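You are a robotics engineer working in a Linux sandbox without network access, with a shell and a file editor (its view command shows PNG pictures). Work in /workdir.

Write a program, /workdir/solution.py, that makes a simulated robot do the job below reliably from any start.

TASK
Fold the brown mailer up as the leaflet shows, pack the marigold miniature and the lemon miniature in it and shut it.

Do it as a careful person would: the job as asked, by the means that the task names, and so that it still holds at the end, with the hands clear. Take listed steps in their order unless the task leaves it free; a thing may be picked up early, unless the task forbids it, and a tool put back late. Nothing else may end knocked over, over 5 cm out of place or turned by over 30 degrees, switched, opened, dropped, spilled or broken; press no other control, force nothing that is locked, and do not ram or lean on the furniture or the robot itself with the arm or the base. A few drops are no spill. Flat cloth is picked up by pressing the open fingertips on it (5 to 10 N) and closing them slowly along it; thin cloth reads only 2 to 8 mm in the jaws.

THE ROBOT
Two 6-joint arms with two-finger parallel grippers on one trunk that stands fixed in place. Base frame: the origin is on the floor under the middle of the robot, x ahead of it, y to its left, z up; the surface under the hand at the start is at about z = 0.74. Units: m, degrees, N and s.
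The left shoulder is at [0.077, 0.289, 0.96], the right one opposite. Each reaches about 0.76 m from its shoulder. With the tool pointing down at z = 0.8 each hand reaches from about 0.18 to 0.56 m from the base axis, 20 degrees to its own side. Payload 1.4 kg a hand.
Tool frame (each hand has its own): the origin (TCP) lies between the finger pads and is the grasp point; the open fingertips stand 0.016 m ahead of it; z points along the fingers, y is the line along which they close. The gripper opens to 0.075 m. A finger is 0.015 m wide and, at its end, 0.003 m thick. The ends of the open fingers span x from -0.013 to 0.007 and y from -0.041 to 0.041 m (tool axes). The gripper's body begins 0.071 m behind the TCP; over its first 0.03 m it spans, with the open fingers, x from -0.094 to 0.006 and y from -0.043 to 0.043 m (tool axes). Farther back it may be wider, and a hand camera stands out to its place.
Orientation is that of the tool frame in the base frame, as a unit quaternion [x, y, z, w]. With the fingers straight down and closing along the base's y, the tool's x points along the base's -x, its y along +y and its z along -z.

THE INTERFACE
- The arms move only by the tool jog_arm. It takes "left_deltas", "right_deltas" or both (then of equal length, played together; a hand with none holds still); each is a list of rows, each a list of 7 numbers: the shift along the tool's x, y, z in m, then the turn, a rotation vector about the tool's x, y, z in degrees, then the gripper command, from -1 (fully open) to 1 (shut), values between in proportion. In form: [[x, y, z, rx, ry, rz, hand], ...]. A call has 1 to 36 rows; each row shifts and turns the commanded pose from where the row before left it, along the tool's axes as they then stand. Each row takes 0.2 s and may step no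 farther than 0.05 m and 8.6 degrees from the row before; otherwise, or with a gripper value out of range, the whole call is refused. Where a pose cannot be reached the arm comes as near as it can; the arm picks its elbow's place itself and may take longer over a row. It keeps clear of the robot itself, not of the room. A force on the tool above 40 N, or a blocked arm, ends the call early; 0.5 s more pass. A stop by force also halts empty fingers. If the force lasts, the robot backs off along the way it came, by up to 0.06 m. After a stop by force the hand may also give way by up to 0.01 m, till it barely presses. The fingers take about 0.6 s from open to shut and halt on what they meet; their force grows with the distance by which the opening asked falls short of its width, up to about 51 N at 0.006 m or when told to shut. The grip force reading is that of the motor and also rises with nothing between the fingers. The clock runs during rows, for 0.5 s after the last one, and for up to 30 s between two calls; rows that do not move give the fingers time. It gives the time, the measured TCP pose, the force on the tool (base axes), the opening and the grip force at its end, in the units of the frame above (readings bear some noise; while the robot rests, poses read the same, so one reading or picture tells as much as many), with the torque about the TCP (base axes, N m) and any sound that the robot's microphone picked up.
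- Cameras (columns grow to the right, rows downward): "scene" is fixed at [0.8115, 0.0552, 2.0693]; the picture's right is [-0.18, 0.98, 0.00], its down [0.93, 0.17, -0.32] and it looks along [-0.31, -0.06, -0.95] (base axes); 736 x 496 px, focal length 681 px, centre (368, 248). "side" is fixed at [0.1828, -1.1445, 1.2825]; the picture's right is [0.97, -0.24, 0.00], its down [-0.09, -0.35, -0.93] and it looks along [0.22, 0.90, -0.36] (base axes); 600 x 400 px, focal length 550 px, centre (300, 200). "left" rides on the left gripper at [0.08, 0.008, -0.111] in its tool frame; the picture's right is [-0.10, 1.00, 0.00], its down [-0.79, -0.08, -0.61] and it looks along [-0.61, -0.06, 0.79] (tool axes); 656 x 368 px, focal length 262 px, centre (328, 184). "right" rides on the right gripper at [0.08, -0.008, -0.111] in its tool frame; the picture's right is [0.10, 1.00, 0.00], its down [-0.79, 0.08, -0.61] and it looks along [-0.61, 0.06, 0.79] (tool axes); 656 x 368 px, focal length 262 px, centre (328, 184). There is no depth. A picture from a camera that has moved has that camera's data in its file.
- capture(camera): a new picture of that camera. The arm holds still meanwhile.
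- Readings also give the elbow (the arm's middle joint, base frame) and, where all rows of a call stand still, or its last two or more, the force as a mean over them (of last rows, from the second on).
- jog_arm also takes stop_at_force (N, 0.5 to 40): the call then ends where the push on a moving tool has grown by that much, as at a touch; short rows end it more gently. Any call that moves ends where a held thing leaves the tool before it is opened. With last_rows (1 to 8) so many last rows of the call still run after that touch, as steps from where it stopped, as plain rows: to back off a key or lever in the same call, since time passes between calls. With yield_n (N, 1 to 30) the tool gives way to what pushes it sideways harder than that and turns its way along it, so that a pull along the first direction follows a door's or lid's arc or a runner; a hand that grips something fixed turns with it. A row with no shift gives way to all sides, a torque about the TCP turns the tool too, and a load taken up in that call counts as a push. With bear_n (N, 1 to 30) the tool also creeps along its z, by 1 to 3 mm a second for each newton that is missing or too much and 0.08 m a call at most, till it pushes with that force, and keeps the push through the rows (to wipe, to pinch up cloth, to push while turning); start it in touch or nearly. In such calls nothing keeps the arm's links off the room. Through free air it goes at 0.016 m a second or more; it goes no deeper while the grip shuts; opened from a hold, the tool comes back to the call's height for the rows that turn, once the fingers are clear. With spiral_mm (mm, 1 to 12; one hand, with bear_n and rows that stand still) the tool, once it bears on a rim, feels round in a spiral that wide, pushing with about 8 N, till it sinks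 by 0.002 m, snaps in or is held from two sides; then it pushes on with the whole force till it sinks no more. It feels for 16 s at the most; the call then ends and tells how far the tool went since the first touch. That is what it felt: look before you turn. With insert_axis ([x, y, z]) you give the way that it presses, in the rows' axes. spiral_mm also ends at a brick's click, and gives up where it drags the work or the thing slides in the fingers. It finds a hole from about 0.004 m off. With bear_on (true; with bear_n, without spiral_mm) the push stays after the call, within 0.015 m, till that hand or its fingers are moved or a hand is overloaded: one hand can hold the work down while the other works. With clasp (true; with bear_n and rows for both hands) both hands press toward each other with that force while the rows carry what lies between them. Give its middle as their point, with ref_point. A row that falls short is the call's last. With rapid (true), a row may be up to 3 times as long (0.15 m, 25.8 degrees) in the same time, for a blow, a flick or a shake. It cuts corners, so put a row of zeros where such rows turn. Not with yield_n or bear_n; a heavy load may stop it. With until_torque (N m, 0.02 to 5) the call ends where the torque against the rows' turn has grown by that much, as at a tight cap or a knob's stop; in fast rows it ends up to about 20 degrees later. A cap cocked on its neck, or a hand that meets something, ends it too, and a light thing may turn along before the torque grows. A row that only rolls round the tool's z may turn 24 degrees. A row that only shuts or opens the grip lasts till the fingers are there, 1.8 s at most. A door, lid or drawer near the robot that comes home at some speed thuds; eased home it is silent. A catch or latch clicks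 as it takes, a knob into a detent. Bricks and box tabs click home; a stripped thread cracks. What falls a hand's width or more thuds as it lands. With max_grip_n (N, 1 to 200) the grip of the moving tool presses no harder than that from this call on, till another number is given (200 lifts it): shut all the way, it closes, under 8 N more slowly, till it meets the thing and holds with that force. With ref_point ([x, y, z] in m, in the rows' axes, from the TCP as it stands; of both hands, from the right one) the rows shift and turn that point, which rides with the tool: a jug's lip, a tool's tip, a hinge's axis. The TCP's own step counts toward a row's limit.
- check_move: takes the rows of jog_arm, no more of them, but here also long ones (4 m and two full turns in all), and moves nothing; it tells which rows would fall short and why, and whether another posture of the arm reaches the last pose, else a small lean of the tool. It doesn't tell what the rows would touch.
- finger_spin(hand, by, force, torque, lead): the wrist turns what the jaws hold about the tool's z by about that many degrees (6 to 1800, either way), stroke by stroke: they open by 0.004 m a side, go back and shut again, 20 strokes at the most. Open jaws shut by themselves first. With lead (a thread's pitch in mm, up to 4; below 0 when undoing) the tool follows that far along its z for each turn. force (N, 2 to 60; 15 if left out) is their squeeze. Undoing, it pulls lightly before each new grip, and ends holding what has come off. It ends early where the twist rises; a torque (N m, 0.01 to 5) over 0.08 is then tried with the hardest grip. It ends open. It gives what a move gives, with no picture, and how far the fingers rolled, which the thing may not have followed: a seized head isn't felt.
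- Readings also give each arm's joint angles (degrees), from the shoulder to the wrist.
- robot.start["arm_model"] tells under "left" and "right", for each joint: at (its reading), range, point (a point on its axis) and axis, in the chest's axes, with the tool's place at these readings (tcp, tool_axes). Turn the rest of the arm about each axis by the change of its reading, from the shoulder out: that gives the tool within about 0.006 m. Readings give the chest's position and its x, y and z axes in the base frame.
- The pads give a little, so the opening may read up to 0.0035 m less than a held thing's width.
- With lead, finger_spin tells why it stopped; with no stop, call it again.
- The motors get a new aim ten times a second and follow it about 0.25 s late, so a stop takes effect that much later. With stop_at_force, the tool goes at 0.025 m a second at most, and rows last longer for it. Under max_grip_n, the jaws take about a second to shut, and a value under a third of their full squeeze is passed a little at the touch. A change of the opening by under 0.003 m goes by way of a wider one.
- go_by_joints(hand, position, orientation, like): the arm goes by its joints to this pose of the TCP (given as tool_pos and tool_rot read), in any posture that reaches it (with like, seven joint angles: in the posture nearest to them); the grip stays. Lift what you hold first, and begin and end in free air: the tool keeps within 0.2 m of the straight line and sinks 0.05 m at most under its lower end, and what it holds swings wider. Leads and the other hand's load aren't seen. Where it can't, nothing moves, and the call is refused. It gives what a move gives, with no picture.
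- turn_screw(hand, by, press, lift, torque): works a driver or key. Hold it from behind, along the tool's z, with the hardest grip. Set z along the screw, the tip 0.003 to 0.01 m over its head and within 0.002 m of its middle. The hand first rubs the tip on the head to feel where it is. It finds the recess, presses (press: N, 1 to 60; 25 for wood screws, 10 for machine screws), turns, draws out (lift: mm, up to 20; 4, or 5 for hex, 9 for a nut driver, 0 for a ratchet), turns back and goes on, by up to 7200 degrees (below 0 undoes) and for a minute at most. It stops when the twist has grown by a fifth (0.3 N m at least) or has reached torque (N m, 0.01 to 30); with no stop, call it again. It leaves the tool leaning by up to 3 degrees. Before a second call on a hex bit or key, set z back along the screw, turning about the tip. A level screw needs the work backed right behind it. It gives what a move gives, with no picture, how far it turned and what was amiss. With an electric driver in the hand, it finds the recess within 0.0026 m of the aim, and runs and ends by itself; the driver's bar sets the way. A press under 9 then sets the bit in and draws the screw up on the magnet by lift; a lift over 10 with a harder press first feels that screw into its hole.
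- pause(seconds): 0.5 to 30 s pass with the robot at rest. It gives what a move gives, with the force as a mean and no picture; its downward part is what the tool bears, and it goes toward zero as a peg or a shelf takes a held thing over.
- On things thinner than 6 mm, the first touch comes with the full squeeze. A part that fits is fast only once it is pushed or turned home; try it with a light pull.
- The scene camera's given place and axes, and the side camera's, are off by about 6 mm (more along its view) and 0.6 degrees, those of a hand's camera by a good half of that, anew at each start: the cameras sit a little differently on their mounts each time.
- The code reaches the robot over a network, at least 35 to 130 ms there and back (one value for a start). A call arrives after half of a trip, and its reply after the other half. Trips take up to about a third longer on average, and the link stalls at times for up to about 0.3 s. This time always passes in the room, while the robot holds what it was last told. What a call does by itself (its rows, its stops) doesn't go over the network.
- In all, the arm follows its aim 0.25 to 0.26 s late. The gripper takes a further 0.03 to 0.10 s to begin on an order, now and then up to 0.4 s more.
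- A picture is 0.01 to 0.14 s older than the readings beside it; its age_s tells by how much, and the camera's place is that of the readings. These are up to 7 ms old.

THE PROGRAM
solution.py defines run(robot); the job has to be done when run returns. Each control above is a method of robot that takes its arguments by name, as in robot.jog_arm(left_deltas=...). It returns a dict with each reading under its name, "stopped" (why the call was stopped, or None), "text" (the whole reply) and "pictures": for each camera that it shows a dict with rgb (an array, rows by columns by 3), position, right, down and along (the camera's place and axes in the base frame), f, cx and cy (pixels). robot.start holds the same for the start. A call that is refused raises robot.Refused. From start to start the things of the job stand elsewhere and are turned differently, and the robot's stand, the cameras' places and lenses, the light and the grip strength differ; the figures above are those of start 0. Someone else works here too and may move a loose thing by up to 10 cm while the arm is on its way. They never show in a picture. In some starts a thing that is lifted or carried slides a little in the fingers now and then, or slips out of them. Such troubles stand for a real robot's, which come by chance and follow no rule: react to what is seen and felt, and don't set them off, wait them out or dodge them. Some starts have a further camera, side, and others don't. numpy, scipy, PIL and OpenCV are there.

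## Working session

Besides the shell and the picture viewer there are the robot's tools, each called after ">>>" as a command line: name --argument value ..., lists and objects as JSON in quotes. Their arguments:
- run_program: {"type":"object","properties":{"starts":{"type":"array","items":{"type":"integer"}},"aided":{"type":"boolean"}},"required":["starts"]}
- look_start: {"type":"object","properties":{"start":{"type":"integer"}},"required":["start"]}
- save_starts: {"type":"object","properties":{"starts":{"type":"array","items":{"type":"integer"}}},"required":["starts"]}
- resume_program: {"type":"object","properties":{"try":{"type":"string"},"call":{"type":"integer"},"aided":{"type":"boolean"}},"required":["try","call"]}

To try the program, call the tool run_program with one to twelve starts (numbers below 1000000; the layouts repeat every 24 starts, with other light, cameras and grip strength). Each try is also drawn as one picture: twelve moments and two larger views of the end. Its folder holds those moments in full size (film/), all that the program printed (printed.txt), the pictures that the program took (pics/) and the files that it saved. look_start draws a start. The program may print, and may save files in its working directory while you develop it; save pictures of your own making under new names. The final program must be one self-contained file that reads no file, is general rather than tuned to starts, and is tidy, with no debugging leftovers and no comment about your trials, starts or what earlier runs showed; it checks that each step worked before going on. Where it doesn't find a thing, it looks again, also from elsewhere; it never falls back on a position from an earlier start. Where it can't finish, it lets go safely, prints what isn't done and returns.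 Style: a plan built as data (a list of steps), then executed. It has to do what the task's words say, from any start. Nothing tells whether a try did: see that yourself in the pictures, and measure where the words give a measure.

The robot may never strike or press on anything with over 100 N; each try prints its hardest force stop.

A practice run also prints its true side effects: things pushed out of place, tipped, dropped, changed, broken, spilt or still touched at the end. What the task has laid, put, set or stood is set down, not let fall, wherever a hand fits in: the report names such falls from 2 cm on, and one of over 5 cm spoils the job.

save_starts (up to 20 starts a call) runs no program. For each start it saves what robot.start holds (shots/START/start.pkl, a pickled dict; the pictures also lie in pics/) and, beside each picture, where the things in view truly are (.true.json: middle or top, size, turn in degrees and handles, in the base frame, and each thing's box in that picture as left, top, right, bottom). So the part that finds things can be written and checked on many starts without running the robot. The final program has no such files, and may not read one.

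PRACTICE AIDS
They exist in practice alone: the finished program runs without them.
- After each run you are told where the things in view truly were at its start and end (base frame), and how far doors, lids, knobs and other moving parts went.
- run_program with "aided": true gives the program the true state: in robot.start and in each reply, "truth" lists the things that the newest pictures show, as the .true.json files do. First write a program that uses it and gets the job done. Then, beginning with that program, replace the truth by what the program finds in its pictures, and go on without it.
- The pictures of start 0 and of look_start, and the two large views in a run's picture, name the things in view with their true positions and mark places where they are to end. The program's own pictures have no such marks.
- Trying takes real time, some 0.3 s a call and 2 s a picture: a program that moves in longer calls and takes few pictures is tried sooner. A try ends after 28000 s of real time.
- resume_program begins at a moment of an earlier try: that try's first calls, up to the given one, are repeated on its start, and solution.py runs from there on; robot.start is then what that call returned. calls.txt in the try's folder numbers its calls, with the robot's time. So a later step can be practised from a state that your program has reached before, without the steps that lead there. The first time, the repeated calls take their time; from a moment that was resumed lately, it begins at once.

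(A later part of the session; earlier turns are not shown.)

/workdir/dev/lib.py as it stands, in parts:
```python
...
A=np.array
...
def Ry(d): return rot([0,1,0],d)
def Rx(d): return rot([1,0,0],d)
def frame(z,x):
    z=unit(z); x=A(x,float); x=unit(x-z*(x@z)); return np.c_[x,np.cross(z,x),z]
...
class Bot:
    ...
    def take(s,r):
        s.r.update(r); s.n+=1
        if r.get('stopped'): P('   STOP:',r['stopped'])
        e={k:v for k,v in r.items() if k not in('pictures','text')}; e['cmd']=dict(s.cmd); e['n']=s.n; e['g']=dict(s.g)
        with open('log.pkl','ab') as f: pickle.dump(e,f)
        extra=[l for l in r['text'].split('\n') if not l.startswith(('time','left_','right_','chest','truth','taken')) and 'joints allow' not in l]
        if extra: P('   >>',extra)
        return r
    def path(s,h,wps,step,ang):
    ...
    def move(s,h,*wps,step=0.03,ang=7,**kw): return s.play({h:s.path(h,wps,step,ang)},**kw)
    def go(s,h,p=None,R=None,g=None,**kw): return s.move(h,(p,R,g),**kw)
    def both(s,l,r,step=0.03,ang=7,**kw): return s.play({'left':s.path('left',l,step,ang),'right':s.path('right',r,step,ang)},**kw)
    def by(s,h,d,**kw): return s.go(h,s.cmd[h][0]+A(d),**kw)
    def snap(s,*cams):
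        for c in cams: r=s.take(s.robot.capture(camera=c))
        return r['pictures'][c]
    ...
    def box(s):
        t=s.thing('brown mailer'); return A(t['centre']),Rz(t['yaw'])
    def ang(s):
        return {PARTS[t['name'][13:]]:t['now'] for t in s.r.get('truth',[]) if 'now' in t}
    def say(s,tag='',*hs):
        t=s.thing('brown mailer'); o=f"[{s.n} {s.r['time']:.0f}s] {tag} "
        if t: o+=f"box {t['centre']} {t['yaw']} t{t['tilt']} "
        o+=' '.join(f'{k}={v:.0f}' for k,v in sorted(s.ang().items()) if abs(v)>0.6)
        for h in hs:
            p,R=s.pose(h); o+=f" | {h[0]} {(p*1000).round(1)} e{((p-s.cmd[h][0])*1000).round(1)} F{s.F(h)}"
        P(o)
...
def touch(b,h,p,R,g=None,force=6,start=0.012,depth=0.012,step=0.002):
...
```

View /workdir/start0/pics/000_scene.png

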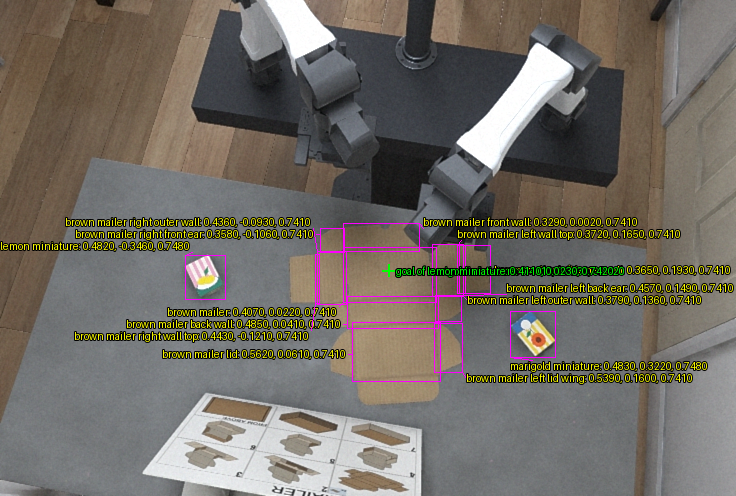

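```bash
cd /workdir; cat runs/012_start0/out.txt | head -60; cat runs/013_start0/out.txt | head -40; cat mont.py; cat last.sh; ls runs/013_start0 runs/013_start0/film
```

```text
   >> ["right hand out of reach, approached as far as the arm can: row 18 (row 18: the arm would meet the robot's body; short by 0.021 m and 0.0 degrees)"]
[19 26s] under box [0.356, -0.001, 0.741] -81.0 t0  | r [222.7 -64.7 776.7] e[0. 0. 0.] F[0.4 0.  3.5]
   >> ["right hand out of reach, approached as far as the arm can: row 3 (row 3: the arm would meet the robot's body; short by 0.005 m and 0.0 degrees)"]
[22 28s] th0 box [0.356, -0.001, 0.741] -81.0 t0  | r [227.2 -60.7 772.5] e[0. 0. 0.] F[-4.4 -3.1  4.3]
   >> ["right hand out of reach, approached as far as the arm can: row 1 (row 1: the arm would meet the robot's body; short by 0.005 m and 0.0 degrees)"]
[23 29s] th10 box [0.356, -0.001, 0.741] -81.0 t0  | r [227.4 -60.5 772.6] e[0. 0. 0.] F[-2.8 -2.4  3.8]
[24 31s] th20 box [0.356, -0.001, 0.741] -81.0 t0  | r [268.7 -54.8 762.9] e[ 2.3 -1.1  1.5] F[-3.4 -1.9  1.8]
[25 32s] th30 box [0.356, -0.001, 0.741] -81.0 t0  | r [272.9 -52.  769.4] e[4.5 1.4 1.2] F[-1.6  0.6 -4.9]
[28 35s]    back box [0.356, -0.001, 0.741] -81.0 t0  | r [258.3 -53.  761. ] e[12.2  3.9  4.6] F[ 4.3  1.9 -1.5]
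[29 38s] th45 box [0.356, -0.001, 0.741] -81.0 t0  | r [277.6 -50.3 778.7] e[4.2 2.3 1.3] F[-0.2  0.7 -5.3]
[30 42s]    back box [0.355, -0.002, 0.741] -82.0 t0  | r [258.9 -52.3 760.9] e[12.8  4.6  4.5] F[ 4.2  0.7 -0.7]
[31 45s] th60 box [0.355, -0.002, 0.741] -82.0 t0  | r [284.9 -48.7 785.9] e[4.2 2.7 0.9] F[-1.2  1.8 -4.9]
[32 49s]    back box [0.354, -0.002, 0.741] -82.0 t0  | r [257.1 -52.  761. ] e[11.   4.9  4.6] F[ 3.9  1.5 -1.9]
[33 52s] th75 box [0.354, -0.002, 0.741] -82.0 t0  | r [294.2 -47.8 792.1] e[4.6 2.2 1.6] F[-1.   1.3 -4.1]
[34 56s] th90 box [0.354, -0.002, 0.741] -82.0 t0  | r [304.1 -44.6 795.7] e[4.5 3.8 2.3] F[-5.4 -2.2  2. ]
[37 60s]    back box [0.354, -0.002, 0.741] -82.0 t0  | r [271.7 -51.5 770.8] e[2.6 1.7 0.9] F[ 1.4 -0.7  4.5]
[38 63s] th105 box [0.354, -0.002, 0.741] -82.0 t0  | r [314.6 -43.9 796.9] e[4.5 2.8 3.3] F[-4.  -2.5  1.8]
[39 67s] th120 box [0.354, -0.002, 0.741] -82.0 t0  | r [324.2 -42.  794. ] e[4.  3.1 3. ] F[-4.3 -2.4  1.2]
[40 70s]    back box [0.354, -0.002, 0.741] -82.0 t0  | r [283.4 -49.8 786.2] e[1.2 1.4 0. ] F[ 4.8  0.9 -1.5]
[41 73s] th135 box [0.354, -0.002, 0.741] -82.0 t0  | r [333.3 -41.  788.7] e[4.  2.7 2.8] F[-4.5 -2.7  1.2]
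[42 77s] th150 box [0.354, -0.002, 0.741] -82.0 t0  | r [338.5 -41.3 780.8] e[1.7 1.2 2.2] F[-4.  -2.9  1.7]
[45 80s]    back box [0.354, -0.002, 0.741] -82.0 t0  | r [302.1 -46.2 792.9] e[ 0.6  1.9 -0.7] F[ 4.5  2.  -3. ]
[46 86s]  box [0.354, -0.002, 0.741] -82.0 t0 
[47 91s]  box [0.354, -0.002, 0.741] -82.0 t0 
[48 97s]  box [0.354, -0.002, 0.741] -82.0 t0 
[5 8s] hold box [0.407, 0.022, 0.741] -76.0 t0  | l [405.1  64.3 764. ] e[-1.9  1.1  4.8] F[-4.1  5.1 13.2]
psi55 be-5 f5 over16 z0=-1.0 (F0.0 e-20 3) (F0.0 e-9 -1) (F0.0 e-2 -2) (F0.0 e-1 -3) (F0.0 e-3 -1) 
psi55 be-12 f5 over16 z0=-2.0 (F0.0 e-18 4) (F0.0 e-13 -1) (F0.0 e-4 -3) (F0.0 e-1 -3) (F0.0 e-3 -0) 
psi55 be-20 f5 over16 z0=-1.0 (F0.0 e-13 4) (F0.0 e-8 -1) (F0.0 e-2 -3) (F0.0 e-0 -3) (F0.0 e-3 -1) 
psi90 be-5 f5 over16 z0=-1.0 (F0.0 e-14 3) (F1.2 e-12 -3) (F0.1 e-6 -2) (F0.1 e-1 -3) (F0.1 e-2 -2) 
   >> ['right hand out of reach, approached as far as the arm can: row 2 (row 2: the arm would meet the other arm; short by 0.005 m and 0.0 degrees)']
   >> ['right hand out of reach, approached as far as the arm can: row 3 (row 3: the arm would meet the other arm; short by 0.003 m and 0.0 degrees)']
   >> ['right hand out of reach, approached as far as the arm can: row 1 (row 1: the arm would meet the other arm; short by 0.003 m and 0.0 degrees)']
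   >> ['right hand out of reach, approached as far as the arm can: row 8 (row 8: the arm would meet the other arm; short by 0.003 m and 0.0 degrees)']
psi90 be-15 f5 over16 z0=-1.0 (F0.1 e0 0) (F0.1 e0 0) (F0.1 e0 0) (F0.1 e0 0) (F0.1 e2 -5) 
psi55 be-12 f5 over26 z0=3.0 (F0.0 e-15 -1) (F0.0 e-2 -5) (F0.0 e3 -6) (F0.0 e3 -7) (F0.0 e1 -4) 
psi55 be-12 f9 over20 z0=0.4 (F0.0 e-20 2) (F0.0 e-8 -5) (F0.0 e-0 -5) (F0.0 e2 -6) (F0.0 e1 -5) 
   >> ['right hand out of reach, approached as far as the arm can: row 2 (row 2: the arm would meet the other arm; short by 0.005 m and 0.0 degrees)']
psi90 be-15 f5 over26 z0=3.0 (F0.0 e0 0) (F0.0 e-29 -9) (F0.0 e-28 -13) (F0.0 e-26 -15) (F0.0 e-28 -13) 
   STOP: stopped in row 4 (right hand): the force on the tool passed its limit at 42 N (the readings are from after the stop); the commanded pose is now the measured one
   >> ['stops so far: 1, the hardest at 42 N', 'stopped in row 4 (right hand): the force on the tool passed its limit at 42 N (the readings are from after the stop); the commanded pose is now the measured one']
   >> ['stops so far: 1, the hardest at 42 N']
   >> ['stops so far: 1, the hardest at 42 N']
   >> ['stops so far: 1, the hardest at 42 N']
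   >> ['stops so far: 1, the hardest at 42 N']
psi55 be5 f5 over20 z0=3.0 (F0.0 e0 0) (F0.0 e-1 -3) (F0.0 e-0 -6) (F0.0 e-1 -6) (F0.0 e-2 -6) 
   >> ['stops so far: 1, the hardest at 42 N']
   >> ['stops so far: 1, the hardest at 42 N']
   >> ['right hand out of reach, approached as far as the arm can: row 7 (row 7: the arm would meet the other arm; short by 0.004 m and 0.0 degrees)', 'stops so far: 1, the hardest at 42 N']
   >> ['stops so far: 1, the hardest at 42 N']
   >> ['stops so far: 1, the hardest at 42 N']
   >> ['stops so far: 1, the hardest at 42 N']
   >> ['stops so far: 1, the hardest at 42 N']
psi75 be-12 f5 over35 z0=3.0 (F0.0 e0 0) (F-0.0 e-23 -9) (F-0.0 e-20 -12) (F0.0 e-16 -14) (F0.0 e-16 -12) 
   >> ['stops so far: 1, the hardest at 42 N']
   >> ['stops so far: 1, the hardest at 42 N']
   >> ['stops so far: 1, the hardest at 42 N']
   >> ['stops so far: 1, the hardest at 42 N']
   >> ['stops so far: 1, the hardest at 42 N']
   >> ['stops so far: 1, the hardest at 42 N']
   >> ['stops so far: 1, the hardest at 42 N']
psi55 be-12 f4 over10 z0=3.0 (F0.0 e-31 -2) (F0.0 e-31 -9) (F0.0 e-18 -13) (F0.0 e-14 -14) (F0.0 e-16 -12) 
import sys,cv2,numpy as np
out,cols,scale=sys.argv[1],int(sys.argv[2]),float(sys.argv[3])
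ims=[]
for f in sys.argv[4:]:
    i=cv2.imread(f); i=cv2.resize(i,None,fx=scale,fy=scale,interpolation=cv2.INTER_CUBIC if scale>1 else cv2.INTER_AREA)
    cv2.putText(i,f.split('/')[-1][:-4],(5,15),0,0.5,(0,255,255),1); ims.append(i)
H=max(i.shape[0] for i in ims);W=max(i.shape[1] for i in ims)
rows=(len(ims)+cols-1)//cols
o=np.zeros((rows*H,cols*W,3),np.uint8)
for k,i in enumerate(ims): o[k//cols*H:k//cols*H+i.shape[0],k%cols*W:k%cols*W+i.shape[1]]=i
cv2.imwrite(out,o)
#!/bin/bash
ls -d /workdir/runs/* | sort | tail -1
runs/013_start0:
calls.txt
film
film.png
log.pkl
out.txt
pics
printed.txt
solution.py

runs/013_start0/film:
00_0s.png
01_8s.png
02_20s.png
03_31s.png
04_44s.png
05_55s.png
06_67s.png
07_78s.png
08_90s.png
09_102s.png
10_115s.png
11_122s.png
```

```bash
cd /workdir; python - <<'E'
import re
s=open('dev/lib.py').read()
s=s.replace("'truth','taken'))","'truth','taken','stops so far'))")
s+='''
def resync(b,h,p,R):
    b.take(b.robot.go_by_joints(hand=h,position=[float(x) for x in p],orientation=[float(x) for x in Rot.from_matrix(R).as_quat()])); b.cmd[h]=(A(p,float),R)
def variant(): return int(os.getcwd().split('start')[-1])//24
'''
open('dev/lib.py','w').write(s)
E
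cat > solution.py <<'E'
import sys; sys.path.insert(0,'/workdir/dev')
from lib import *
cs=lambda d:(np.cos(np.radians(d)),np.sin(np.radians(d)))
def run(robot):
    k=variant()
    b=Bot(robot)
    b.both([([0.3,0.4,0.95],D,1)],[([0.3,-0.4,0.95],D,1)])
    b.snap('scene'); c,B=b.box(); c[2]=0.74
    W=lambda u,v,z:c+B@A([u,v,z])/1000
    if k==0:
        RL=frame([0.1,-0.5,-1],[-0.7,0.7,0])
        touch(b,'left',W(-50,0,14),RL,g=1,force=13); b.say('hold','left')
        def tip(u,z,be):
            R=B@Ry(be)@frame([0,0,-1],[0,-1,0]); return (W(u,0,z)-R@A([0,0,0.016]),R)
        z0=1000*touch(b,'right',*tip(214,0,-8),force=4.5,start=0.008); b.say('down','right')
        arc=lambda th,r,be,dz=0:tip(90.8+r*cs(th)[0],r*cs(th)[1]+dz,be)
        b.move('right',tip(194,z0,-8),arc(5,103,-8),arc(10,103,-8),arc(15,103,-5),arc(20,102,0),step=0.005); b.say('lift','right')
        b.move('right',arc(25,100,10),arc(30,98,20),arc(35,95,30),step=0.005); b.say('lift','right')
        for th in (45,60,75,90,105,120,135):
            b.move('right',arc(th,88,30),step=0.01); b.say('th%d'%th,'right')
            if th in(45,75,90,120): b.snap('side')
            b.move('right',arc(th-20,88,30),arc(max(th-45,20),88,30),step=0.01); b.say('  back','right')
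            if th>60:
                b.move('right',arc(20,88,30),step=0.015); b.say('  back2','right')
        b.take(robot.pause(seconds=10)); b.say('10s')
    if k in(1,2):
        V=[(6,4,0),(6,8,0),(10,6,0),(6,4,-4),(6,4,4)] if k==1 else [(12,12,0),(8,20,0),(12,6,4),(12,6,-4)]
        for f,gf,be in V:
            c,B=b.box(); c[2]=0.74
            R0=B@frame([0,0,-1],[1,0,0])
            def pose(th,half,dz,u=45):
                R=B@Rx(-th)@frame([0,0,-1],[1,0,0]); inner=W(u,-46,dz)
                return inner+B@Rx(-th)@A([0,-half,16])/1000,R
            b.go('right',*pose(be,34,30),g=-0.98,max_grip_n=gf)
            z0=1000*touch(b,'right',*pose(be,34,1),force=f+2,start=0.008); b.say(f'f{f} gf{gf} be{be} z0={z0:.1f}','right')
            b.move('right',(None,None,0),(None,None,0),(None,None,0)); b.say('closed %.1f %.1f'%(b.r['right_opening']*1000,b.r['right_grasp_force']),'right')
            if b.r['right_opening']>0.05:
                hf=b.r['right_opening']*500
                for th in (8,16,24):
                    b.move('right',pose(th,hf,z0+1),ang=4); b.say('th%d %.1f %.1f'%(th,b.r['right_opening']*1000,b.r['right_grasp_force']),'right')
                b.snap('right')
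            b.move('right',(None,None,-1),(None,None,-1),(b.cmd['right'][0]+[0,0,0.03],)); b.say('off')
            if b.ang().get('F',0)>2.5:
                touch(b,'right',*pose(0,34,0),force=8); b.by('right',[0,0,0.03]); b.say('flat')
    if k==3:
        RL=frame([0.1,-0.7,-1],[-0.3,0.9,0])
        touch(b,'left',W(-60,20,12),RL,g=1,force=20); b.say('hold','left')
        for be,f,over,st in [(-5,4.5,16,0.005),(-5,4.5,25,0.008),(0,4.5,20,0.008),(5,4.5,20,0.008),(-10,4.5,25,0.008),(-5,7,25,0.008)]:
            c,B=b.box(); c[2]=0.74
            def tip(v,z,be=be):
                R=B@Rx(be)@frame([0,0,-1],[1,0,0]); return (W(65,v,z)-R@A([0,0,0.016]),R)
            z0=1000*touch(b,'right',*tip(-118,0),force=f,start=0.008)
            b.move('right',tip(-110+over,z0),tip(-110+over,6),tip(-108+over,14),step=st); b.say(f'be{be} f{f} over{over} z0={z0:.1f}','right')
            b.move('right',tip(-104+over,24),step=st); b.say('   up','right')
            b.move('right',tip(-130,24)); b.say('   off')
            if b.ang().get('F',0)>2.5:
                touch(b,'right',*tip(-95,0),force=6); b.move('right',tip(-95,15),tip(-118,15)); b.say('flat')
E
```

```text
(no output)
```

>>> run_program --starts '[0,24,48,72]' --aided true

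```text
start 0: the program ran to its end; ended at 72 s after 36 calls; force stops 0; side effects: mailer is still touched; picture: runs/014_start0/film.png
truly, at the start (base frame, m): brown mailer middle [0.407, 0.022, 0.741], turned -76.0 degrees; marigold miniature middle [0.483, 0.322, 0.748], turned -43.0 degrees; brown mailer inside top [0.411, 0.023, 0.742], turned -76.0 degrees; lemon miniature middle [0.482, -0.346, 0.748], turned 129.0 degrees; brown mailer left front ear middle [0.304, 0.111, 0.741], turned to -0.0 degrees (shut 90.0, open 0.0); brown mailer left outer wall middle [0.379, 0.136, 0.741], turned to -0.0 degrees (shut 90.0, open 0.0); brown mailer left wall top middle [0.372, 0.165, 0.741], turned to 0.0 degrees (shut 90.0, open 0.0); brown mailer left inner wall middle [0.365, 0.193, 0.741], turned to 0.0 degrees (shut 90.0, open 0.0); brown mailer front wall middle [0.329, 0.002, 0.741], turned to 0.0 degrees (shut 90.0, open 0.0); brown mailer left back ear middle [0.457, 0.149, 0.741], turned to 0.0 degrees (shut 90.0, open 0.0); brown mailer back wall middle [0.485, 0.041, 0.741], turned to -0.0 degrees (shut 90.0, open 0.0); brown mailer right front ear middle [0.358, -0.106, 0.741], turned to -0.0 degrees (shut 90.0, open 0.0); brown mailer left lid wing middle [0.539, 0.16, 0.741], turned to 0.0 degrees (shut 90.0, open 0.0); brown mailer right outer wall middle [0.436, -0.093, 0.741], turned to -0.0 degrees (shut 90.0, open 0.0); brown mailer lid middle [0.562, 0.061, 0.741], turned to -0.0 degrees (shut 90.0, open 0.0); brown mailer right wall top middle [0.443, -0.121, 0.741], turned to 0.0 degrees (shut 90.0, open 0.0)
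truly, at the end (base frame, m): brown mailer middle [0.407, 0.021, 0.741], turned -76.0 degrees; marigold miniature middle [0.483, 0.322, 0.748], turned -43.0 degrees; brown mailer inside top [0.411, 0.022, 0.742], turned -76.0 degrees; lemon miniature middle [0.482, -0.346, 0.748], turned 129.0 degrees; brown mailer right inner wall middle [0.45, -0.15, 0.742], turned to 0.6 degrees (shut 90.0, open 0.0); brown mailer right wall top middle [0.443, -0.122, 0.741], turned to 0.5 degrees (shut 90.0, open 0.0); brown mailer left outer wall middle [0.378, 0.135, 0.741], turned to 0.0 degrees (shut 90.0, open 0.0); brown mailer right outer wall middle [0.436, -0.094, 0.741], turned to 0.0 degrees (shut 90.0, open 0.0); brown mailer left wall top middle [0.371, 0.164, 0.741], turned to -0.0 degrees (shut 90.0, open 0.0); brown mailer left back ear middle [0.456, 0.148, 0.741], turned to 0.0 degrees (shut 90.0, open 0.0); brown mailer left front ear middle [0.303, 0.11, 0.741], turned to 0.0 degrees (shut 90.0, open 0.0); brown mailer back wall middle [0.485, 0.04, 0.741], turned to 0.0 degrees (shut 90.0, open 0.0); brown mailer front wall middle [0.329, 0.001, 0.741], turned to 0.0 degrees (shut 90.0, open 0.0); brown mailer left inner wall middle [0.364, 0.191, 0.741], turned to -0.0 degrees (shut 90.0, open 0.0); brown mailer right front ear middle [0.358, -0.107, 0.741], turned to -0.0 degrees (shut 90.0, open 0.0); brown mailer right back ear middle [0.511, -0.068, 0.741], turned to -0.0 degrees (shut 90.0, open 0.0)
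truly, parts that move: brown mailer left front ear turns from 90 (shut) to 0 (open) degrees: -0 at the start, -0 to -0 on the way, 0 at the end; brown mailer left outer wall turns from 90 (shut) to 0 (open) degrees: -0 at the start, -0 to -0 on the way, 0 at the end; brown mailer left wall top turns from 90 (shut) to 0 (open) degrees: 0 at the start, 0 to 0 on the way, -0 at the end; brown mailer left inner wall turns from 90 (shut) to 0 (open) degrees: 0 at the start, 0 to 0 on the way, -0 at the end; brown mailer front wall turns from 90 (shut) to 0 (open) degrees: 0 at the start, 0 to 0 on the way, 0 at the end; brown mailer left back ear turns from 90 (shut) to 0 (open) degrees: 0 at the start, 0 to 0 on the way, 0 at the end; brown mailer back wall turns from 90 (shut) to 0 (open) degrees: -0 at the start, -0 to -0 on the way, 0 at the end; brown mailer right front ear turns from 90 (shut) to 0 (open) degrees: -0 at the start, -0 to -0 on the way, -0 at the end

start 24: the program ran to its end; ended at 57 s after 39 calls; force stops 0; side effects: none; picture: runs/014_start24/film.png
truly, at the start (base frame, m): brown mailer middle [0.407, 0.022, 0.741], turned -76.0 degrees; marigold miniature middle [0.483, 0.322, 0.748], turned -43.0 degrees; brown mailer inside top [0.411, 0.023, 0.742], turned -76.0 degrees; lemon miniature middle [0.482, -0.346, 0.748], turned 129.0 degrees; brown mailer right front ear middle [0.358, -0.106, 0.741], turned to -0.0 degrees (shut 90.0, open 0.0); brown mailer front wall middle [0.329, 0.002, 0.741], turned to 0.0 degrees (shut 90.0, open 0.0); brown mailer right outer wall middle [0.436, -0.093, 0.741], turned to -0.0 degrees (shut 90.0, open 0.0); brown mailer right wall top middle [0.443, -0.121, 0.741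], turned to 0.0 degrees (shut 90.0, open 0.0); brown mailer right inner wall middle [0.45, -0.149, 0.741], turned to 0.0 degrees (shut 90.0, open 0.0); brown mailer right back ear middle [0.511, -0.067, 0.741], turned to 0.0 degrees (shut 90.0, open 0.0); brown mailer left front ear middle [0.304, 0.111, 0.741], turned to -0.0 degrees (shut 90.0, open 0.0); brown mailer back wall middle [0.485, 0.041, 0.741], turned to -0.0 degrees (shut 90.0, open 0.0); brown mailer left outer wall middle [0.379, 0.136, 0.741], turned to -0.0 degrees (shut 90.0, open 0.0); brown mailer left wall top middle [0.372, 0.165, 0.741], turned to 0.0 degrees (shut 90.0, open 0.0); brown mailer right lid wing middle [0.589, -0.038, 0.741], turned to 0.0 degrees (shut 90.0, open 0.0); brown mailer left back ear middle [0.457, 0.149, 0.741], turned to 0.0 degrees (shut 90.0, open 0.0)
truly, at the end (base frame, m): brown mailer middle [0.405, 0.022, 0.741], turned -73.0 degrees; marigold miniature middle [0.483, 0.322, 0.748], turned -43.0 degrees; brown mailer inside top [0.409, 0.023, 0.742], turned -73.0 degrees; lemon miniature middle [0.482, -0.346, 0.748], turned 129.0 degrees; brown mailer front wall middle [0.328, -0.002, 0.741], turned to 0.2 degrees (shut 90.0, open 0.0); brown mailer right front ear middle [0.362, -0.108, 0.741], turned to 0.3 degrees (shut 90.0, open 0.0); brown mailer right outer wall middle [0.439, -0.091, 0.741], turned to 0.1 degrees (shut 90.0, open 0.0); brown mailer right wall top middle [0.448, -0.119, 0.741], turned to 0.0 degrees (shut 90.0, open 0.0); brown mailer right inner wall middle [0.456, -0.146, 0.741], turned to -0.0 degrees (shut 90.0, open 0.0); brown mailer left front ear middle [0.297, 0.106, 0.741], turned to 0.2 degrees (shut 90.0, open 0.0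); brown mailer back wall middle [0.482, 0.046, 0.741], turned to -0.0 degrees (shut 90.0, open 0.0); brown mailer right back ear middle [0.513, -0.062, 0.741], turned to 0.1 degrees (shut 90.0, open 0.0); brown mailer left outer wall middle [0.37, 0.135, 0.741], turned to 0.1 degrees (shut 90.0, open 0.0); brown mailer left wall top middle [0.362, 0.163, 0.741], turned to 0.0 degrees (shut 90.0, open 0.0); brown mailer left back ear middle [0.447, 0.152, 0.741], turned to 0.1 degrees (shut 90.0, open 0.0); brown mailer left inner wall middle [0.353, 0.19, 0.741], turned to -0.0 degrees (shut 90.0, open 0.0)
truly, parts that move: brown mailer right front ear turns from 90 (shut) to 0 (open) degrees: -0 at the start, -0 to 0.3 on the way, 0.3 at the end; brown mailer front wall turns from 90 (shut) to 0 (open) degrees: 0 at the start, 0 to 0.2 on the way, 0.2 at the end; brown mailer right outer wall turns from 90 (shut) to 0 (open) degrees: -0 at the start, -0 to 0.1 on the way, 0.1 at the end; brown mailer right wall top turns from 90 (shut) to 0 (open) degrees: 0 at the start, 0 to 0 on the way, 0 at the end; brown mailer right inner wall turns from 90 (shut) to 0 (open) degrees: 0 at the start, 0 to 0 on the way, -0 at the end; brown mailer right back ear turns from 90 (shut) to 0 (open) degrees: 0 at the start, 0 to 0.1 on the way, 0.1 at the end; brown mailer left front ear turns from 90 (shut) to 0 (open) degrees: -0 at the start, -0 to 0.2 on the way, 0.2 at the end; brown mailer back wall turns from 90 (shut) to 0 (open) degrees: -0 at the start, -0.1 to -0 on the way, -0 at the end

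start 48: the program ran to its end; ended at 59 s after 41 calls; force stops 0; side effects: none; picture: runs/014_start48/film.png
truly, at the start (base frame, m): brown mailer middle [0.407, 0.022, 0.741], turned -76.0 degrees; marigold miniature middle [0.483, 0.322, 0.748], turned -43.0 degrees; brown mailer inside top [0.411, 0.023, 0.742], turned -76.0 degrees; lemon miniature middle [0.482, -0.346, 0.748], turned 129.0 degrees; brown mailer left front ear middle [0.304, 0.111, 0.741], turned to -0.0 degrees (shut 90.0, open 0.0); brown mailer right front ear middle [0.358, -0.106, 0.741], turned to -0.0 degrees (shut 90.0, open 0.0); brown mailer left outer wall middle [0.379, 0.136, 0.741], turned to -0.0 degrees (shut 90.0, open 0.0); brown mailer left wall top middle [0.372, 0.165, 0.741], turned to 0.0 degrees (shut 90.0, open 0.0); brown mailer left inner wall middle [0.365, 0.193, 0.741], turned to 0.0 degrees (shut 90.0, open 0.0); brown mailer front wall middle [0.329, 0.002, 0.741], turned to 0.0 degrees (shut 90.0, open 0.0); brown mailer right outer wall middle [0.436, -0.093, 0.741], turned to -0.0 degrees (shut 90.0, open 0.0); brown mailer right wall top middle [0.443, -0.121, 0.741], turned to 0.0 degrees (shut 90.0, open 0.0); brown mailer right inner wall middle [0.45, -0.149, 0.741], turned to 0.0 degrees (shut 90.0, open 0.0); brown mailer left back ear middle [0.457, 0.149, 0.741], turned to 0.0 degrees (shut 90.0, open 0.0); brown mailer back wall middle [0.485, 0.041, 0.741], turned to -0.0 degrees (shut 90.0, open 0.0); brown mailer right back ear middle [0.511, -0.067, 0.741], turned to 0.0 degrees (shut 90.0, open 0.0)
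truly, at the end (base frame, m): brown mailer middle [0.409, 0.019, 0.741], turned -75.0 degrees; marigold miniature middle [0.483, 0.322, 0.748], turned -43.0 degrees; brown mailer inside top [0.413, 0.02, 0.742], turned -75.0 degrees; lemon miniature middle [0.482, -0.346, 0.748], turned 129.0 degrees; brown mailer front wall middle [0.332, -0.002, 0.741], turned to 0.8 degrees (shut 90.0, open 0.0); brown mailer right front ear middle [0.362, -0.109, 0.741], turned to 0.0 degrees (shut 90.0, open 0.0); brown mailer right outer wall middle [0.44, -0.095, 0.741], turned to 0.1 degrees (shut 90.0, open 0.0); brown mailer right wall top middle [0.448, -0.123, 0.741], turned to -0.0 degrees (shut 90.0, open 0.0); brown mailer right inner wall middle [0.455, -0.151, 0.741], turned to -0.0 degrees (shut 90.0, open 0.0); brown mailer back wall middle [0.487, 0.04, 0.741], turned to -0.0 degrees (shut 90.0, open 0.0); brown mailer left front ear middle [0.304, 0.106, 0.741], turned to 0.0 degrees (shut 90.0, open 0.0); brown mailer right back ear middle [0.514, -0.068, 0.741], turned to 0.0 degrees (shut 90.0, open 0.0); brown mailer left outer wall middle [0.378, 0.133, 0.741], turned to 0.1 degrees (shut 90.0, open 0.0); brown mailer left wall top middle [0.371, 0.161, 0.741], turned to -0.1 degrees (shut 90.0, open 0.0); brown mailer left back ear middle [0.456, 0.148, 0.741], turned to 0.2 degrees (shut 90.0, open 0.0); brown mailer left inner wall middle [0.363, 0.189, 0.741], turned to -0.0 degrees (shut 90.0, open 0.0)
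truly, parts that move: brown mailer left front ear turns from 90 (shut) to 0 (open) degrees: -0 at the start, -0 to -0 on the way, 0 at the end; brown mailer right front ear turns from 90 (shut) to 0 (open) degrees: -0 at the start, -0 to -0 on the way, 0 at the end; brown mailer left outer wall turns from 90 (shut) to 0 (open) degrees: -0 at the start, -0 to 0.2 on the way, 0.1 at the end; brown mailer left wall top turns from 90 (shut) to 0 (open) degrees: 0 at the start, -0.1 to 0 on the way, -0.1 at the end; brown mailer left inner wall turns from 90 (shut) to 0 (open) degrees: 0 at the start, 0 to 0 on the way, -0 at the end; brown mailer front wall turns from 90 (shut) to 0 (open) degrees: 0 at the start, 0 to 0.8 on the way, 0.8 at the end; brown mailer right outer wall turns from 90 (shut) to 0 (open) degrees: -0 at the start, -0 to 0.1 on the way, 0.1 at the end; brown mailer right wall top turns from 90 (shut) to 0 (open) degrees: 0 at the start, 0 to 0 on the way, -0 at the end

start 72: the program ran to its end; ended at 61 s after 53 calls; force stops 0; side effects: mailer is still touched; picture: runs/014_start72/film.png
truly, at the start (base frame, m): brown mailer middle [0.407, 0.022, 0.741], turned -76.0 degrees; marigold miniature middle [0.483, 0.322, 0.748], turned -43.0 degrees; brown mailer inside top [0.411, 0.023, 0.742], turned -76.0 degrees; lemon miniature middle [0.482, -0.346, 0.748], turned 129.0 degrees; brown mailer right front ear middle [0.358, -0.106, 0.741], turned to -0.0 degrees (shut 90.0, open 0.0); brown mailer right inner wall middle [0.45, -0.149, 0.741], turned to 0.0 degrees (shut 90.0, open 0.0); brown mailer right wall top middle [0.443, -0.121, 0.741], turned to 0.0 degrees (shut 90.0, open 0.0); brown mailer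 right outer wall middle [0.436, -0.093, 0.741], turned to -0.0 degrees (shut 90.0, open 0.0); brown mailer left front ear middle [0.304, 0.111, 0.741], turned to -0.0 degrees (shut 90.0, open 0.0); brown mailer left outer wall middle [0.379, 0.136, 0.741], turned to -0.0 degrees (shut 90.0, open 0.0); brown mailer left wall top middle [0.372, 0.165, 0.741], turned to 0.0 degrees (shut 90.0, open 0.0); brown mailer left inner wall middle [0.365, 0.193, 0.741], turned to 0.0 degrees (shut 90.0, open 0.0); brown mailer front wall middle [0.329, 0.002, 0.741], turned to 0.0 degrees (shut 90.0, open 0.0); brown mailer left back ear middle [0.457, 0.149, 0.741], turned to 0.0 degrees (shut 90.0, open 0.0); brown mailer right back ear middle [0.511, -0.067, 0.741], turned to 0.0 degrees (shut 90.0, open 0.0); brown mailer back wall middle [0.485, 0.041, 0.741], turned to -0.0 degrees (shut 90.0, open 0.0)
truly, at the end (base frame, m): brown mailer middle [0.432, 0.017, 0.741], turned -63.0 degrees; marigold miniature middle [0.483, 0.322, 0.748], turned -43.0 degrees; brown mailer inside top [0.436, 0.019, 0.742], turned -63.0 degrees; lemon miniature middle [0.482, -0.346, 0.748], turned 129.0 degrees; brown mailer left outer wall middle [0.378, 0.121, 0.741], turned to 0.0 degrees (shut 90.0, open 0.0); brown mailer left back ear middle [0.451, 0.152, 0.741], turned to 0.0 degrees (shut 90.0, open 0.0); brown mailer left wall top middle [0.364, 0.147, 0.741], turned to -0.0 degrees (shut 90.0, open 0.0); brown mailer right front ear middle [0.414, -0.119, 0.741], turned to 0.3 degrees (shut 90.0, open 0.0); brown mailer front wall middle [0.361, -0.02, 0.741], turned to 0.0 degrees (shut 90.0, open 0.0); brown mailer back wall middle [0.504, 0.054, 0.741], turned to 0.0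 degrees (shut 90.0, open 0.0); brown mailer left inner wall middle [0.351, 0.173, 0.741], turned to -0.0 degrees (shut 90.0, open 0.0); brown mailer left front ear middle [0.311, 0.079, 0.741], turned to 0.1 degrees (shut 90.0, open 0.0); brown mailer left lid wing middle [0.528, 0.182, 0.741], turned to 0.0 degrees (shut 90.0, open 0.0); brown mailer right outer wall middle [0.486, -0.088, 0.741], turned to 0.2 degrees (shut 90.0, open 0.0); brown mailer lid middle [0.574, 0.091, 0.741], turned to -0.0 degrees (shut 90.0, open 0.0); brown mailer right wall top middle [0.5, -0.114, 0.741], turned to -0.0 degrees (shut 90.0, open 0.0)
truly, parts that move: brown mailer right front ear turns from 90 (shut) to 0 (open) degrees: -0 at the start, -0 to 0.3 on the way, 0.3 at the end; brown mailer right inner wall turns from 90 (shut) to 0 (open) degrees: 0 at the start, 0 to 0 on the way, -0 at the end; brown mailer right wall top turns from 90 (shut) to 0 (open) degrees: 0 at the start, 0 to 0 on the way, -0 at the end; brown mailer right outer wall turns from 90 (shut) to 0 (open) degrees: -0 at the start, -0 to 0.2 on the way, 0.2 at the end; brown mailer left front ear turns from 90 (shut) to 0 (open) degrees: -0 at the start, -0 to 0.1 on the way, 0.1 at the end; brown mailer left outer wall turns from 90 (shut) to 0 (open) degrees: -0 at the start, -0 to -0 on the way, 0 at the end; brown mailer left wall top turns from 90 (shut) to 0 (open) degrees: 0 at the start, 0 to 0 on the way, -0 at the end; brown mailer left inner wall turns from 90 (shut) to 0 (open) degrees: 0 at the start, 0 to 0 on the way, -0 at the end
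```

```bash
cd /workdir; for s in 0 24 48 72; do echo == $s; cut -c1-200 runs/014_start$s/out.txt; done; cat runs/007_start0/solution.py; cat runs/007_start0/printed.txt | cut -c1-200 | head -30
```

```text
== 0
[5 8s] hold box [0.407, 0.022, 0.741] -76.0 t0  | l [393.3  71.6 763.2] e[-1.6  1.1  4.9] F[-4.3  5.  14.6]
[10 14s] down box [0.407, 0.022, 0.741] -76.0 t0  | r [ 457.  -181.4  755.6] e[-1.2  2.1  2.8] F[-4.1 -0.9  5.3]
[11 18s] lift box [0.407, 0.022, 0.741] -76.0 t0 ri=1 | r [ 453.7 -159.5  788.3] e[ 1.5 -0.4 -2.6] F[ 7.5  3.6 -2.6]
[12 20s] lift box [0.407, 0.022, 0.741] -76.0 t0 ri=1 | r [ 451.4 -151.2  807.9] e[ 1.7 -1.8 -0.4] F[-9.3 -0.9  0.9]
[13 21s] th45 box [0.407, 0.022, 0.741] -76.0 t0 ri=1 | r [ 446.3 -135.8  812.2] e[ 0.3 -1.6 -3.9] F[ 4.1  0.4 -3.2]
[15 22s]   back box [0.407, 0.022, 0.741] -76.0 t0 ri=1 | r [ 449.5 -153.3  786.3] e[-1.4  0.8  2.3] F[-2.7  0.1  2.2]
[16 24s] th60 box [0.407, 0.022, 0.741] -76.0 t0 ri=1 | r [ 442.  -117.4  825.2] e[ 0.5 -0.8 -4.9] F[ 0.7 -0.3 -4.3]
[17 27s]   back box [0.407, 0.021, 0.741] -76.0 t0 ri=1 | r [ 450.  -153.3  786.9] e[-0.9  0.8  2.9] F[-0.1  0.   2.4]
[18 29s] th75 box [0.407, 0.021, 0.741] -76.0 t0 ri=1 | r [436.5 -96.7 834.9] e[ 0.1 -0.7 -4. ] F[ 0.7 -0.3 -2.9]
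[20 32s]   back box [0.407, 0.021, 0.741] -76.0 t0 ri=1 | r [ 447.8 -148.   800.9] e[-1.5 -0.2  3. ] F[-5.6 -0.1  2.4]
[21 33s]   back2 box [0.407, 0.021, 0.741] -76.0 t0 ri=1 | r [ 449.3 -153.2  787.3] e[-1.6  0.9  3.3] F[-0.9  0.2  1.9]
[22 35s] th90 box [0.407, 0.021, 0.741] -76.0 t0 ri=1 | r [431.5 -75.  838.5] e[ 0.6 -1.1 -3.4] F[ 0.4  0.5 -3. ]
[24 38s]   back box [0.407, 0.021, 0.741] -76.0 t0 ri=1 | r [ 446.7 -134.3  819. ] e[ 0.7 -0.1  2.9] F[-2.5  0.2  2.5]
[25 39s]   back2 box [0.407, 0.021, 0.741] -76.0 t0 ri=1 | r [ 449.7 -153.8  786.6] e[-1.2  0.3  2.6] F[-2.6  0.8  2.1]
[26 42s] th105 box [0.407, 0.021, 0.741] -76.0 t0 ri=1 | r [425.8 -52.  836.4] e[ 0.4 -0.2 -2.5] F[ 0.1  0.1 -3.1]
[27 44s]   back box [0.407, 0.021, 0.741] -76.0 t0 ri=1 | r [ 443.5 -116.   833. ] e[2.  0.6 2.9] F[0.4 0.6 2. ]
[28 46s]   back2 box [0.407, 0.021, 0.741] -76.0 t0 ri=1 | r [ 449.3 -154.2  787.4] e[-1.6 -0.1  3.4] F[-3.7  0.7  1.5]
[29 49s] th120 box [0.407, 0.021, 0.741] -76.0 t0 ri=1 | r [417.6 -31.8 828.6] e[-2.7 -0.6 -1.5] F[ 0.7 -0.8 -2.8]
[31 52s]   back box [0.407, 0.021, 0.741] -76.0 t0 ri=1 | r [437.1 -95.3 838. ] e[ 0.7  0.7 -0.9] F[ 1.3 -0.1 -1.5]
[32 54s]   back2 box [0.407, 0.021, 0.741] -76.0 t0 ri=1 | r [ 449.1 -153.5  787.2] e[-1.8  0.6  3.2] F[-7.  0.  2.]
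[33 57s] th135 box [0.407, 0.021, 0.741] -76.0 t0 ri=1 | r [412.5 -14.6 815. ] e[-3.3 -1.1 -1.1] F[ 0.  -0.6 -1.2]
[34 60s]   back box [0.407, 0.021, 0.741] -76.0 t0 ri=1 | r [431.3 -73.3 839.1] e[ 0.4  0.6 -2.8] F[ 1.5  0.5 -3.7]
[35 62s]   back2 box [0.407, 0.021, 0.741] -76.0 t0 ri=1 | r [ 449.8 -153.7  785.6] e[-1.1  0.4  1.6] F[-8.2  0.2  1.9]
[36 72s] 10s box [0.407, 0.021, 0.741] -76.0 t0 
== 24
[7 10s] f6 gf4 be0 z0=-1.0 box [0.407, 0.022, 0.741] -76.0 t0  | r [338.6 -42.2 760.1] e[-1.7 -1.2  4.1] F[-5.3 -4.4  8.5]
[8 14s] closed 38.4 0.8 box [0.405, 0.021, 0.741] -76.0 t0  | r [341.5 -41.3 759.6] e[ 1.2 -0.3  3.6] F[0.5 0.6 5.7]
[9 15s] off box [0.406, 0.021, 0.741] -76.0 t0 
[15 20s] f6 gf8 be0 z0=-2.3 box [0.406, 0.021, 0.741] -76.0 t0  | r [339.4 -44.3 759.5] e[ 0.1 -2.3  4.8] F[-0.3  1.7  9.7]
[16 24s] closed 38.4 0.6 box [0.408, 0.022, 0.741] -75.0 t0  | r [340.2 -43.9 759.2] e[ 0.9 -1.9  4.5] F[0.  1.1 7.6]
[17 26s] off box [0.408, 0.022, 0.741] -75.0 t0 
[23 31s] f10 gf6 be0 z0=-4.6 box [0.408, 0.022, 0.741] -75.0 t0  | r [343.2 -43.6 759. ] e[ 0.8 -1.4  6.6] F[-2.5 -1.1 12.5]
[24 35s] closed 38.4 2.0 box [0.409, 0.023, 0.741] -75.0 t0  | r [344.1 -43.7 758.8] e[ 1.7 -1.5  6.4] F[-1.   2.  10.9]
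[25 36s] off box [0.405, 0.022, 0.741] -75.0 t0 
[29 39s] f6 gf4 be-4 z0=1.0 box [0.405, 0.022, 0.741] -75.0 t0  | r [337.1 -41.8 759.4] e[-1.3  0.6  3.8] F[-0.2 -0.3  8.3]
[30 45s] closed 41.9 2.5 box [0.407, 0.023, 0.741] -73.0 t0  | r [335.2 -44.7 758.5] e[-3.2 -2.3  2.9] F[0.6 1.5 7.8]
[31 46s] off box [0.409, 0.024, 0.741] -73.0 t0 
[37 52s] f6 gf4 be4 z0=-2.4 box [0.409, 0.024, 0.741] -73.0 t0  | r [346.6 -43.4 762.3] e[-0.2 -1.3  5.4] F[-5.1 -5.   8.6]
[38 55s] closed 38.6 0.4 box [0.402, 0.022, 0.741] -73.0 t0  | r [352.6 -40.8 760.8] e[5.8 1.3 3.9] F[0.6 1.4 5.2]
[39 57s] off box [0.405, 0.022, 0.741] -73.0 t0 
== 48
[9 11s] f12 gf12 be0 z0=-6.2 box [0.407, 0.022, 0.741] -76.0 t0  | r [339.9 -42.3 758.6] e[-0.4 -1.3  7.8] F[-5.1 -1.3 16.4]
[10 17s] closed 63.8 8.8 box [0.407, 0.022, 0.741] -76.0 t0 F=1 | r [342.3 -41.5 758.4] e[ 2.  -0.5  7.6] F[-5.4 -0.8 13.3]
[11 19s] th8 46.2 0.1 box [0.405, 0.021, 0.741] -76.0 t0  | r [349.9 -39.8 761.8] e[5.1 0.1 6.7] F[-4.5 -1.3 10. ]
[12 20s] th16 39.6 0.1 box [0.403, 0.021, 0.741] -76.0 t0  | r [352.9 -39.2 764.8] e[ 5.1 -0.1  5.8] F[-3.7 -3.3  8.6]
[13 22s] th24 41.8 0.1 box [0.402, 0.021, 0.741] -76.0 t0  | r [354.  -39.  767.5] e[ 2.7 -0.7  5.1] F[-2.3 -0.6  9.4]
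[15 24s] off box [0.403, 0.019, 0.741] -76.0 t0 
[20 29s] f8 gf20 be0 z0=-2.4 box [0.403, 0.019, 0.741] -76.0 t0  | r [336.4 -44.9 759.4] e[ 0.1 -0.9  4.8] F[-3.5 -2.2 11.4]
[21 32s] closed 37.4 1.5 box [0.402, 0.019, 0.741] -76.0 t0  | r [339.2 -44.1 759. ] e[ 2.9 -0.1  4.4] F[-4.7 -2.7  8.9]
[22 34s] off box [0.407, 0.019, 0.741] -76.0 t0 
[29 39s] f12 gf6 be4 z0=-6.3 box [0.407, 0.019, 0.741] -76.0 t0  | r [341.5 -44.6 760.8] e[ 0.1 -0.9  7.8] F[-4.8 -1.5 14.6]
[30 42s] closed 37.8 0.8 box [0.403, 0.018, 0.741] -76.0 t0  | r [351.9 -41.8 759.2] e[10.5  1.9  6.2] F[ 3.4  3.5 11.6]
[31 44s] off box [0.404, 0.018, 0.741] -76.0 t0 
[35 47s] f12 gf6 be-4 z0=-2.6 box [0.404, 0.018, 0.741] -76.0 t0  | r [335.4 -45.9 759.1] e[-0.9 -0.6  7.1] F[ 0.9  0.2 14.3]
[36 53s] closed 53.2 4.9 box [0.402, 0.017, 0.741] -76.0 t0  | r [331.9 -48.6 757.7] e[-4.4 -3.3  5.7] F[-4.6 -2.4 15. ]
[37 55s] th8 38.5 0.0 box [0.408, 0.019, 0.741] -75.0 t0 F=1 | r [347.9 -43.9 762.2] e[ 1.  -1.3  4.3] F[2.3 3.6 6.6]
[38 56s] th16 38.3 0.0 box [0.408, 0.019, 0.741] -75.0 t0 F=1 | r [350.1 -43.5 765. ] e[ 0.4 -1.6  3.9] F[-5.  -3.   4.9]
[39 57s] th24 38.3 0.1 box [0.408, 0.019, 0.741] -75.0 t0 F=1 | r [353.2 -43.1 767.6] e[ 0.2 -2.   3.8] F[-6.1 -4.   3.9]
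[41 59s] off box [0.409, 0.019, 0.741] -75.0 t0 F=1
== 72
[5 8s] hold box [0.407, 0.022, 0.741] -76.0 t0  | l [408.1  87.9 764.3] e[-3.8  2.8  6.3] F[-4.7  7.  21.7]
[11 17s] be-5 f4.5 over16 z0=-3.0 box [0.409, 0.021, 0.741] -75.0 t0 F=1 | r [331.  -63.  768.2] e[-3.8 -0.  -1.7] F[-0.1  1.  -3.5]
[12 18s]    up box [0.409, 0.021, 0.741] -75.0 t0 F=1 | r [336.3 -60.1 777.8] e[-2.4  1.9 -2.1] F[ 0.5  0.3 -2.9]
[13 19s]    off box [0.409, 0.021, 0.741] -75.0 t0 F=1
[18 25s] be-5 f4.5 over25 z0=-1.0 box [0.414, 0.02, 0.741] -73.0 t0  | r [345.1 -61.6 767.5] e[-1.9  1.3 -2.4] F[-0.6  1.5 -3.1]
[19 26s]    up box [0.414, 0.019, 0.741] -73.0 t0  | r [349.2 -59.4 778.3] e[-1.7  2.5 -1.6] F[-0.1  1.7 -3.6]
[20 27s]    off box [0.414, 0.019, 0.741] -73.0 t0 
[26 33s] be0 f4.5 over20 z0=-2.0 box [0.418, 0.018, 0.741] -70.0 t0 F=1 | r [345.9 -69.3 768.1] e[-2.9 -0.4 -1.9] F[ 0.2  1.5 -2.8]
[27 34s]    up box [0.418, 0.018, 0.741] -70.0 t0 F=1 | r [351.3 -66.3 777. ] e[-1.4  1.4 -3. ] F[ 0.   1.3 -4.4]
[28 35s]    off box [0.418, 0.018, 0.741] -70.0 t0 F=1
[33 40s] be5 f4.5 over20 z0=-1.0 box [0.422, 0.018, 0.741] -68.0 t0 F=1 | r [351.2 -74.5 767.5] e[-5.  -0.8 -2.4] F[ 0.2  1.5 -3.5]
[34 41s]    up box [0.422, 0.018, 0.741] -68.0 t0 F=1 | r [359.  -69.9 778.6] e[-1.   2.4 -1.3] F[-1.2  0.9 -4.2]
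[35 42s]    off box [0.422, 0.018, 0.741] -68.0 t0 F=1
[42 50s] be-10 f4.5 over25 z0=-3.0 box [0.428, 0.017, 0.741] -65.0 t0  | r [370.2 -71.8 766.6] e[-1.8  0.5 -3.2] F[-0.7  1.1 -3.3]
[43 50s]    up box [0.428, 0.017, 0.741] -65.0 t0  | r [375.  -69.9 776.6] e[-0.7  0.9 -3.2] F[-0.2  0.5 -3.3]
[44 52s]    off box [0.428, 0.017, 0.741] -65.0 t0 
[51 59s] be-5 f7 over25 z0=-3.9 box [0.432, 0.017, 0.741] -63.0 t0  | r [378.2 -76.2 767.8] e[-3.3  0.2 -2.1] F[ 0.5  1.5 -3.8]
[52 60s]    up box [0.432, 0.017, 0.741] -63.0 t0  | r [383.4 -72.5 777.1] e[-1.7  2.2 -2.8] F[ 0.4  1.2 -3.6]
[53 61s]    off box [0.432, 0.017, 0.741] -63.0 t0 
import sys; sys.path.insert(0,'/workdir/dev')
from lib import *
def run(robot):
    b=Bot(robot)
    D=frame([0,0,-1],[-1,0,0])
    b.both([([0.3,0.4,0.95],D,1)],[([0.3,-0.4,0.95],D,1)])
    b.snap('scene'); c,B=b.box(); c[2]=0.74
    W=lambda u,v,z:c+B@A([u,v,z])/1000
    RL=frame([0.1,-0.45,-1],[-0.7,0.7,0])
    b.move('left',(W(-50,20,60),RL),(W(-50,20,30),),(W(-50,20,10),)); b.say('hold','left')
    def tip(u,v,z,be):
        R=B@Rx(-be)@Ry(15)@frame([0,0,-1],[-1,0,0])
        R=B@Ry(15)@Rx(be)@frame([0,0,-1],[0,-1,0])
        return W(u,v,z)-R@A([0,0,16])/1000,R
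    b.move('right',tip(50,-125,60,0),tip(50,-125,10,0)); b.say('above','right')
    for z in np.arange(6,-14,-1.5):
        b.go('right',*tip(50,-125,z,0))
        if b.F('right')[2]>4.5: break
    z0=z; b.say(f'z0 {z0}','right'); b.snap('right')
    b.move('right',tip(50,-95,z0+0.5,0),step=0.005); b.say('pushed','right')
    for th in range(10,150,10):
        t=np.radians(th); r=44 if th<60 else 40
        b.move('right',tip(50,-53.5-r*np.cos(t),z0+5+53*np.sin(t) if th<60 else z0+5+r*np.sin(t),0),step=0.005); b.say(f'th{th}','right')
        if th in(30,60,90): b.snap('right')
    b.snap('side')
    b.move('right',tip(50,-100,90,0)); b.say('released','right')
    for i in range(3): b.take(robot.pause(seconds=3)); b.say()
    b.snap('side')
```

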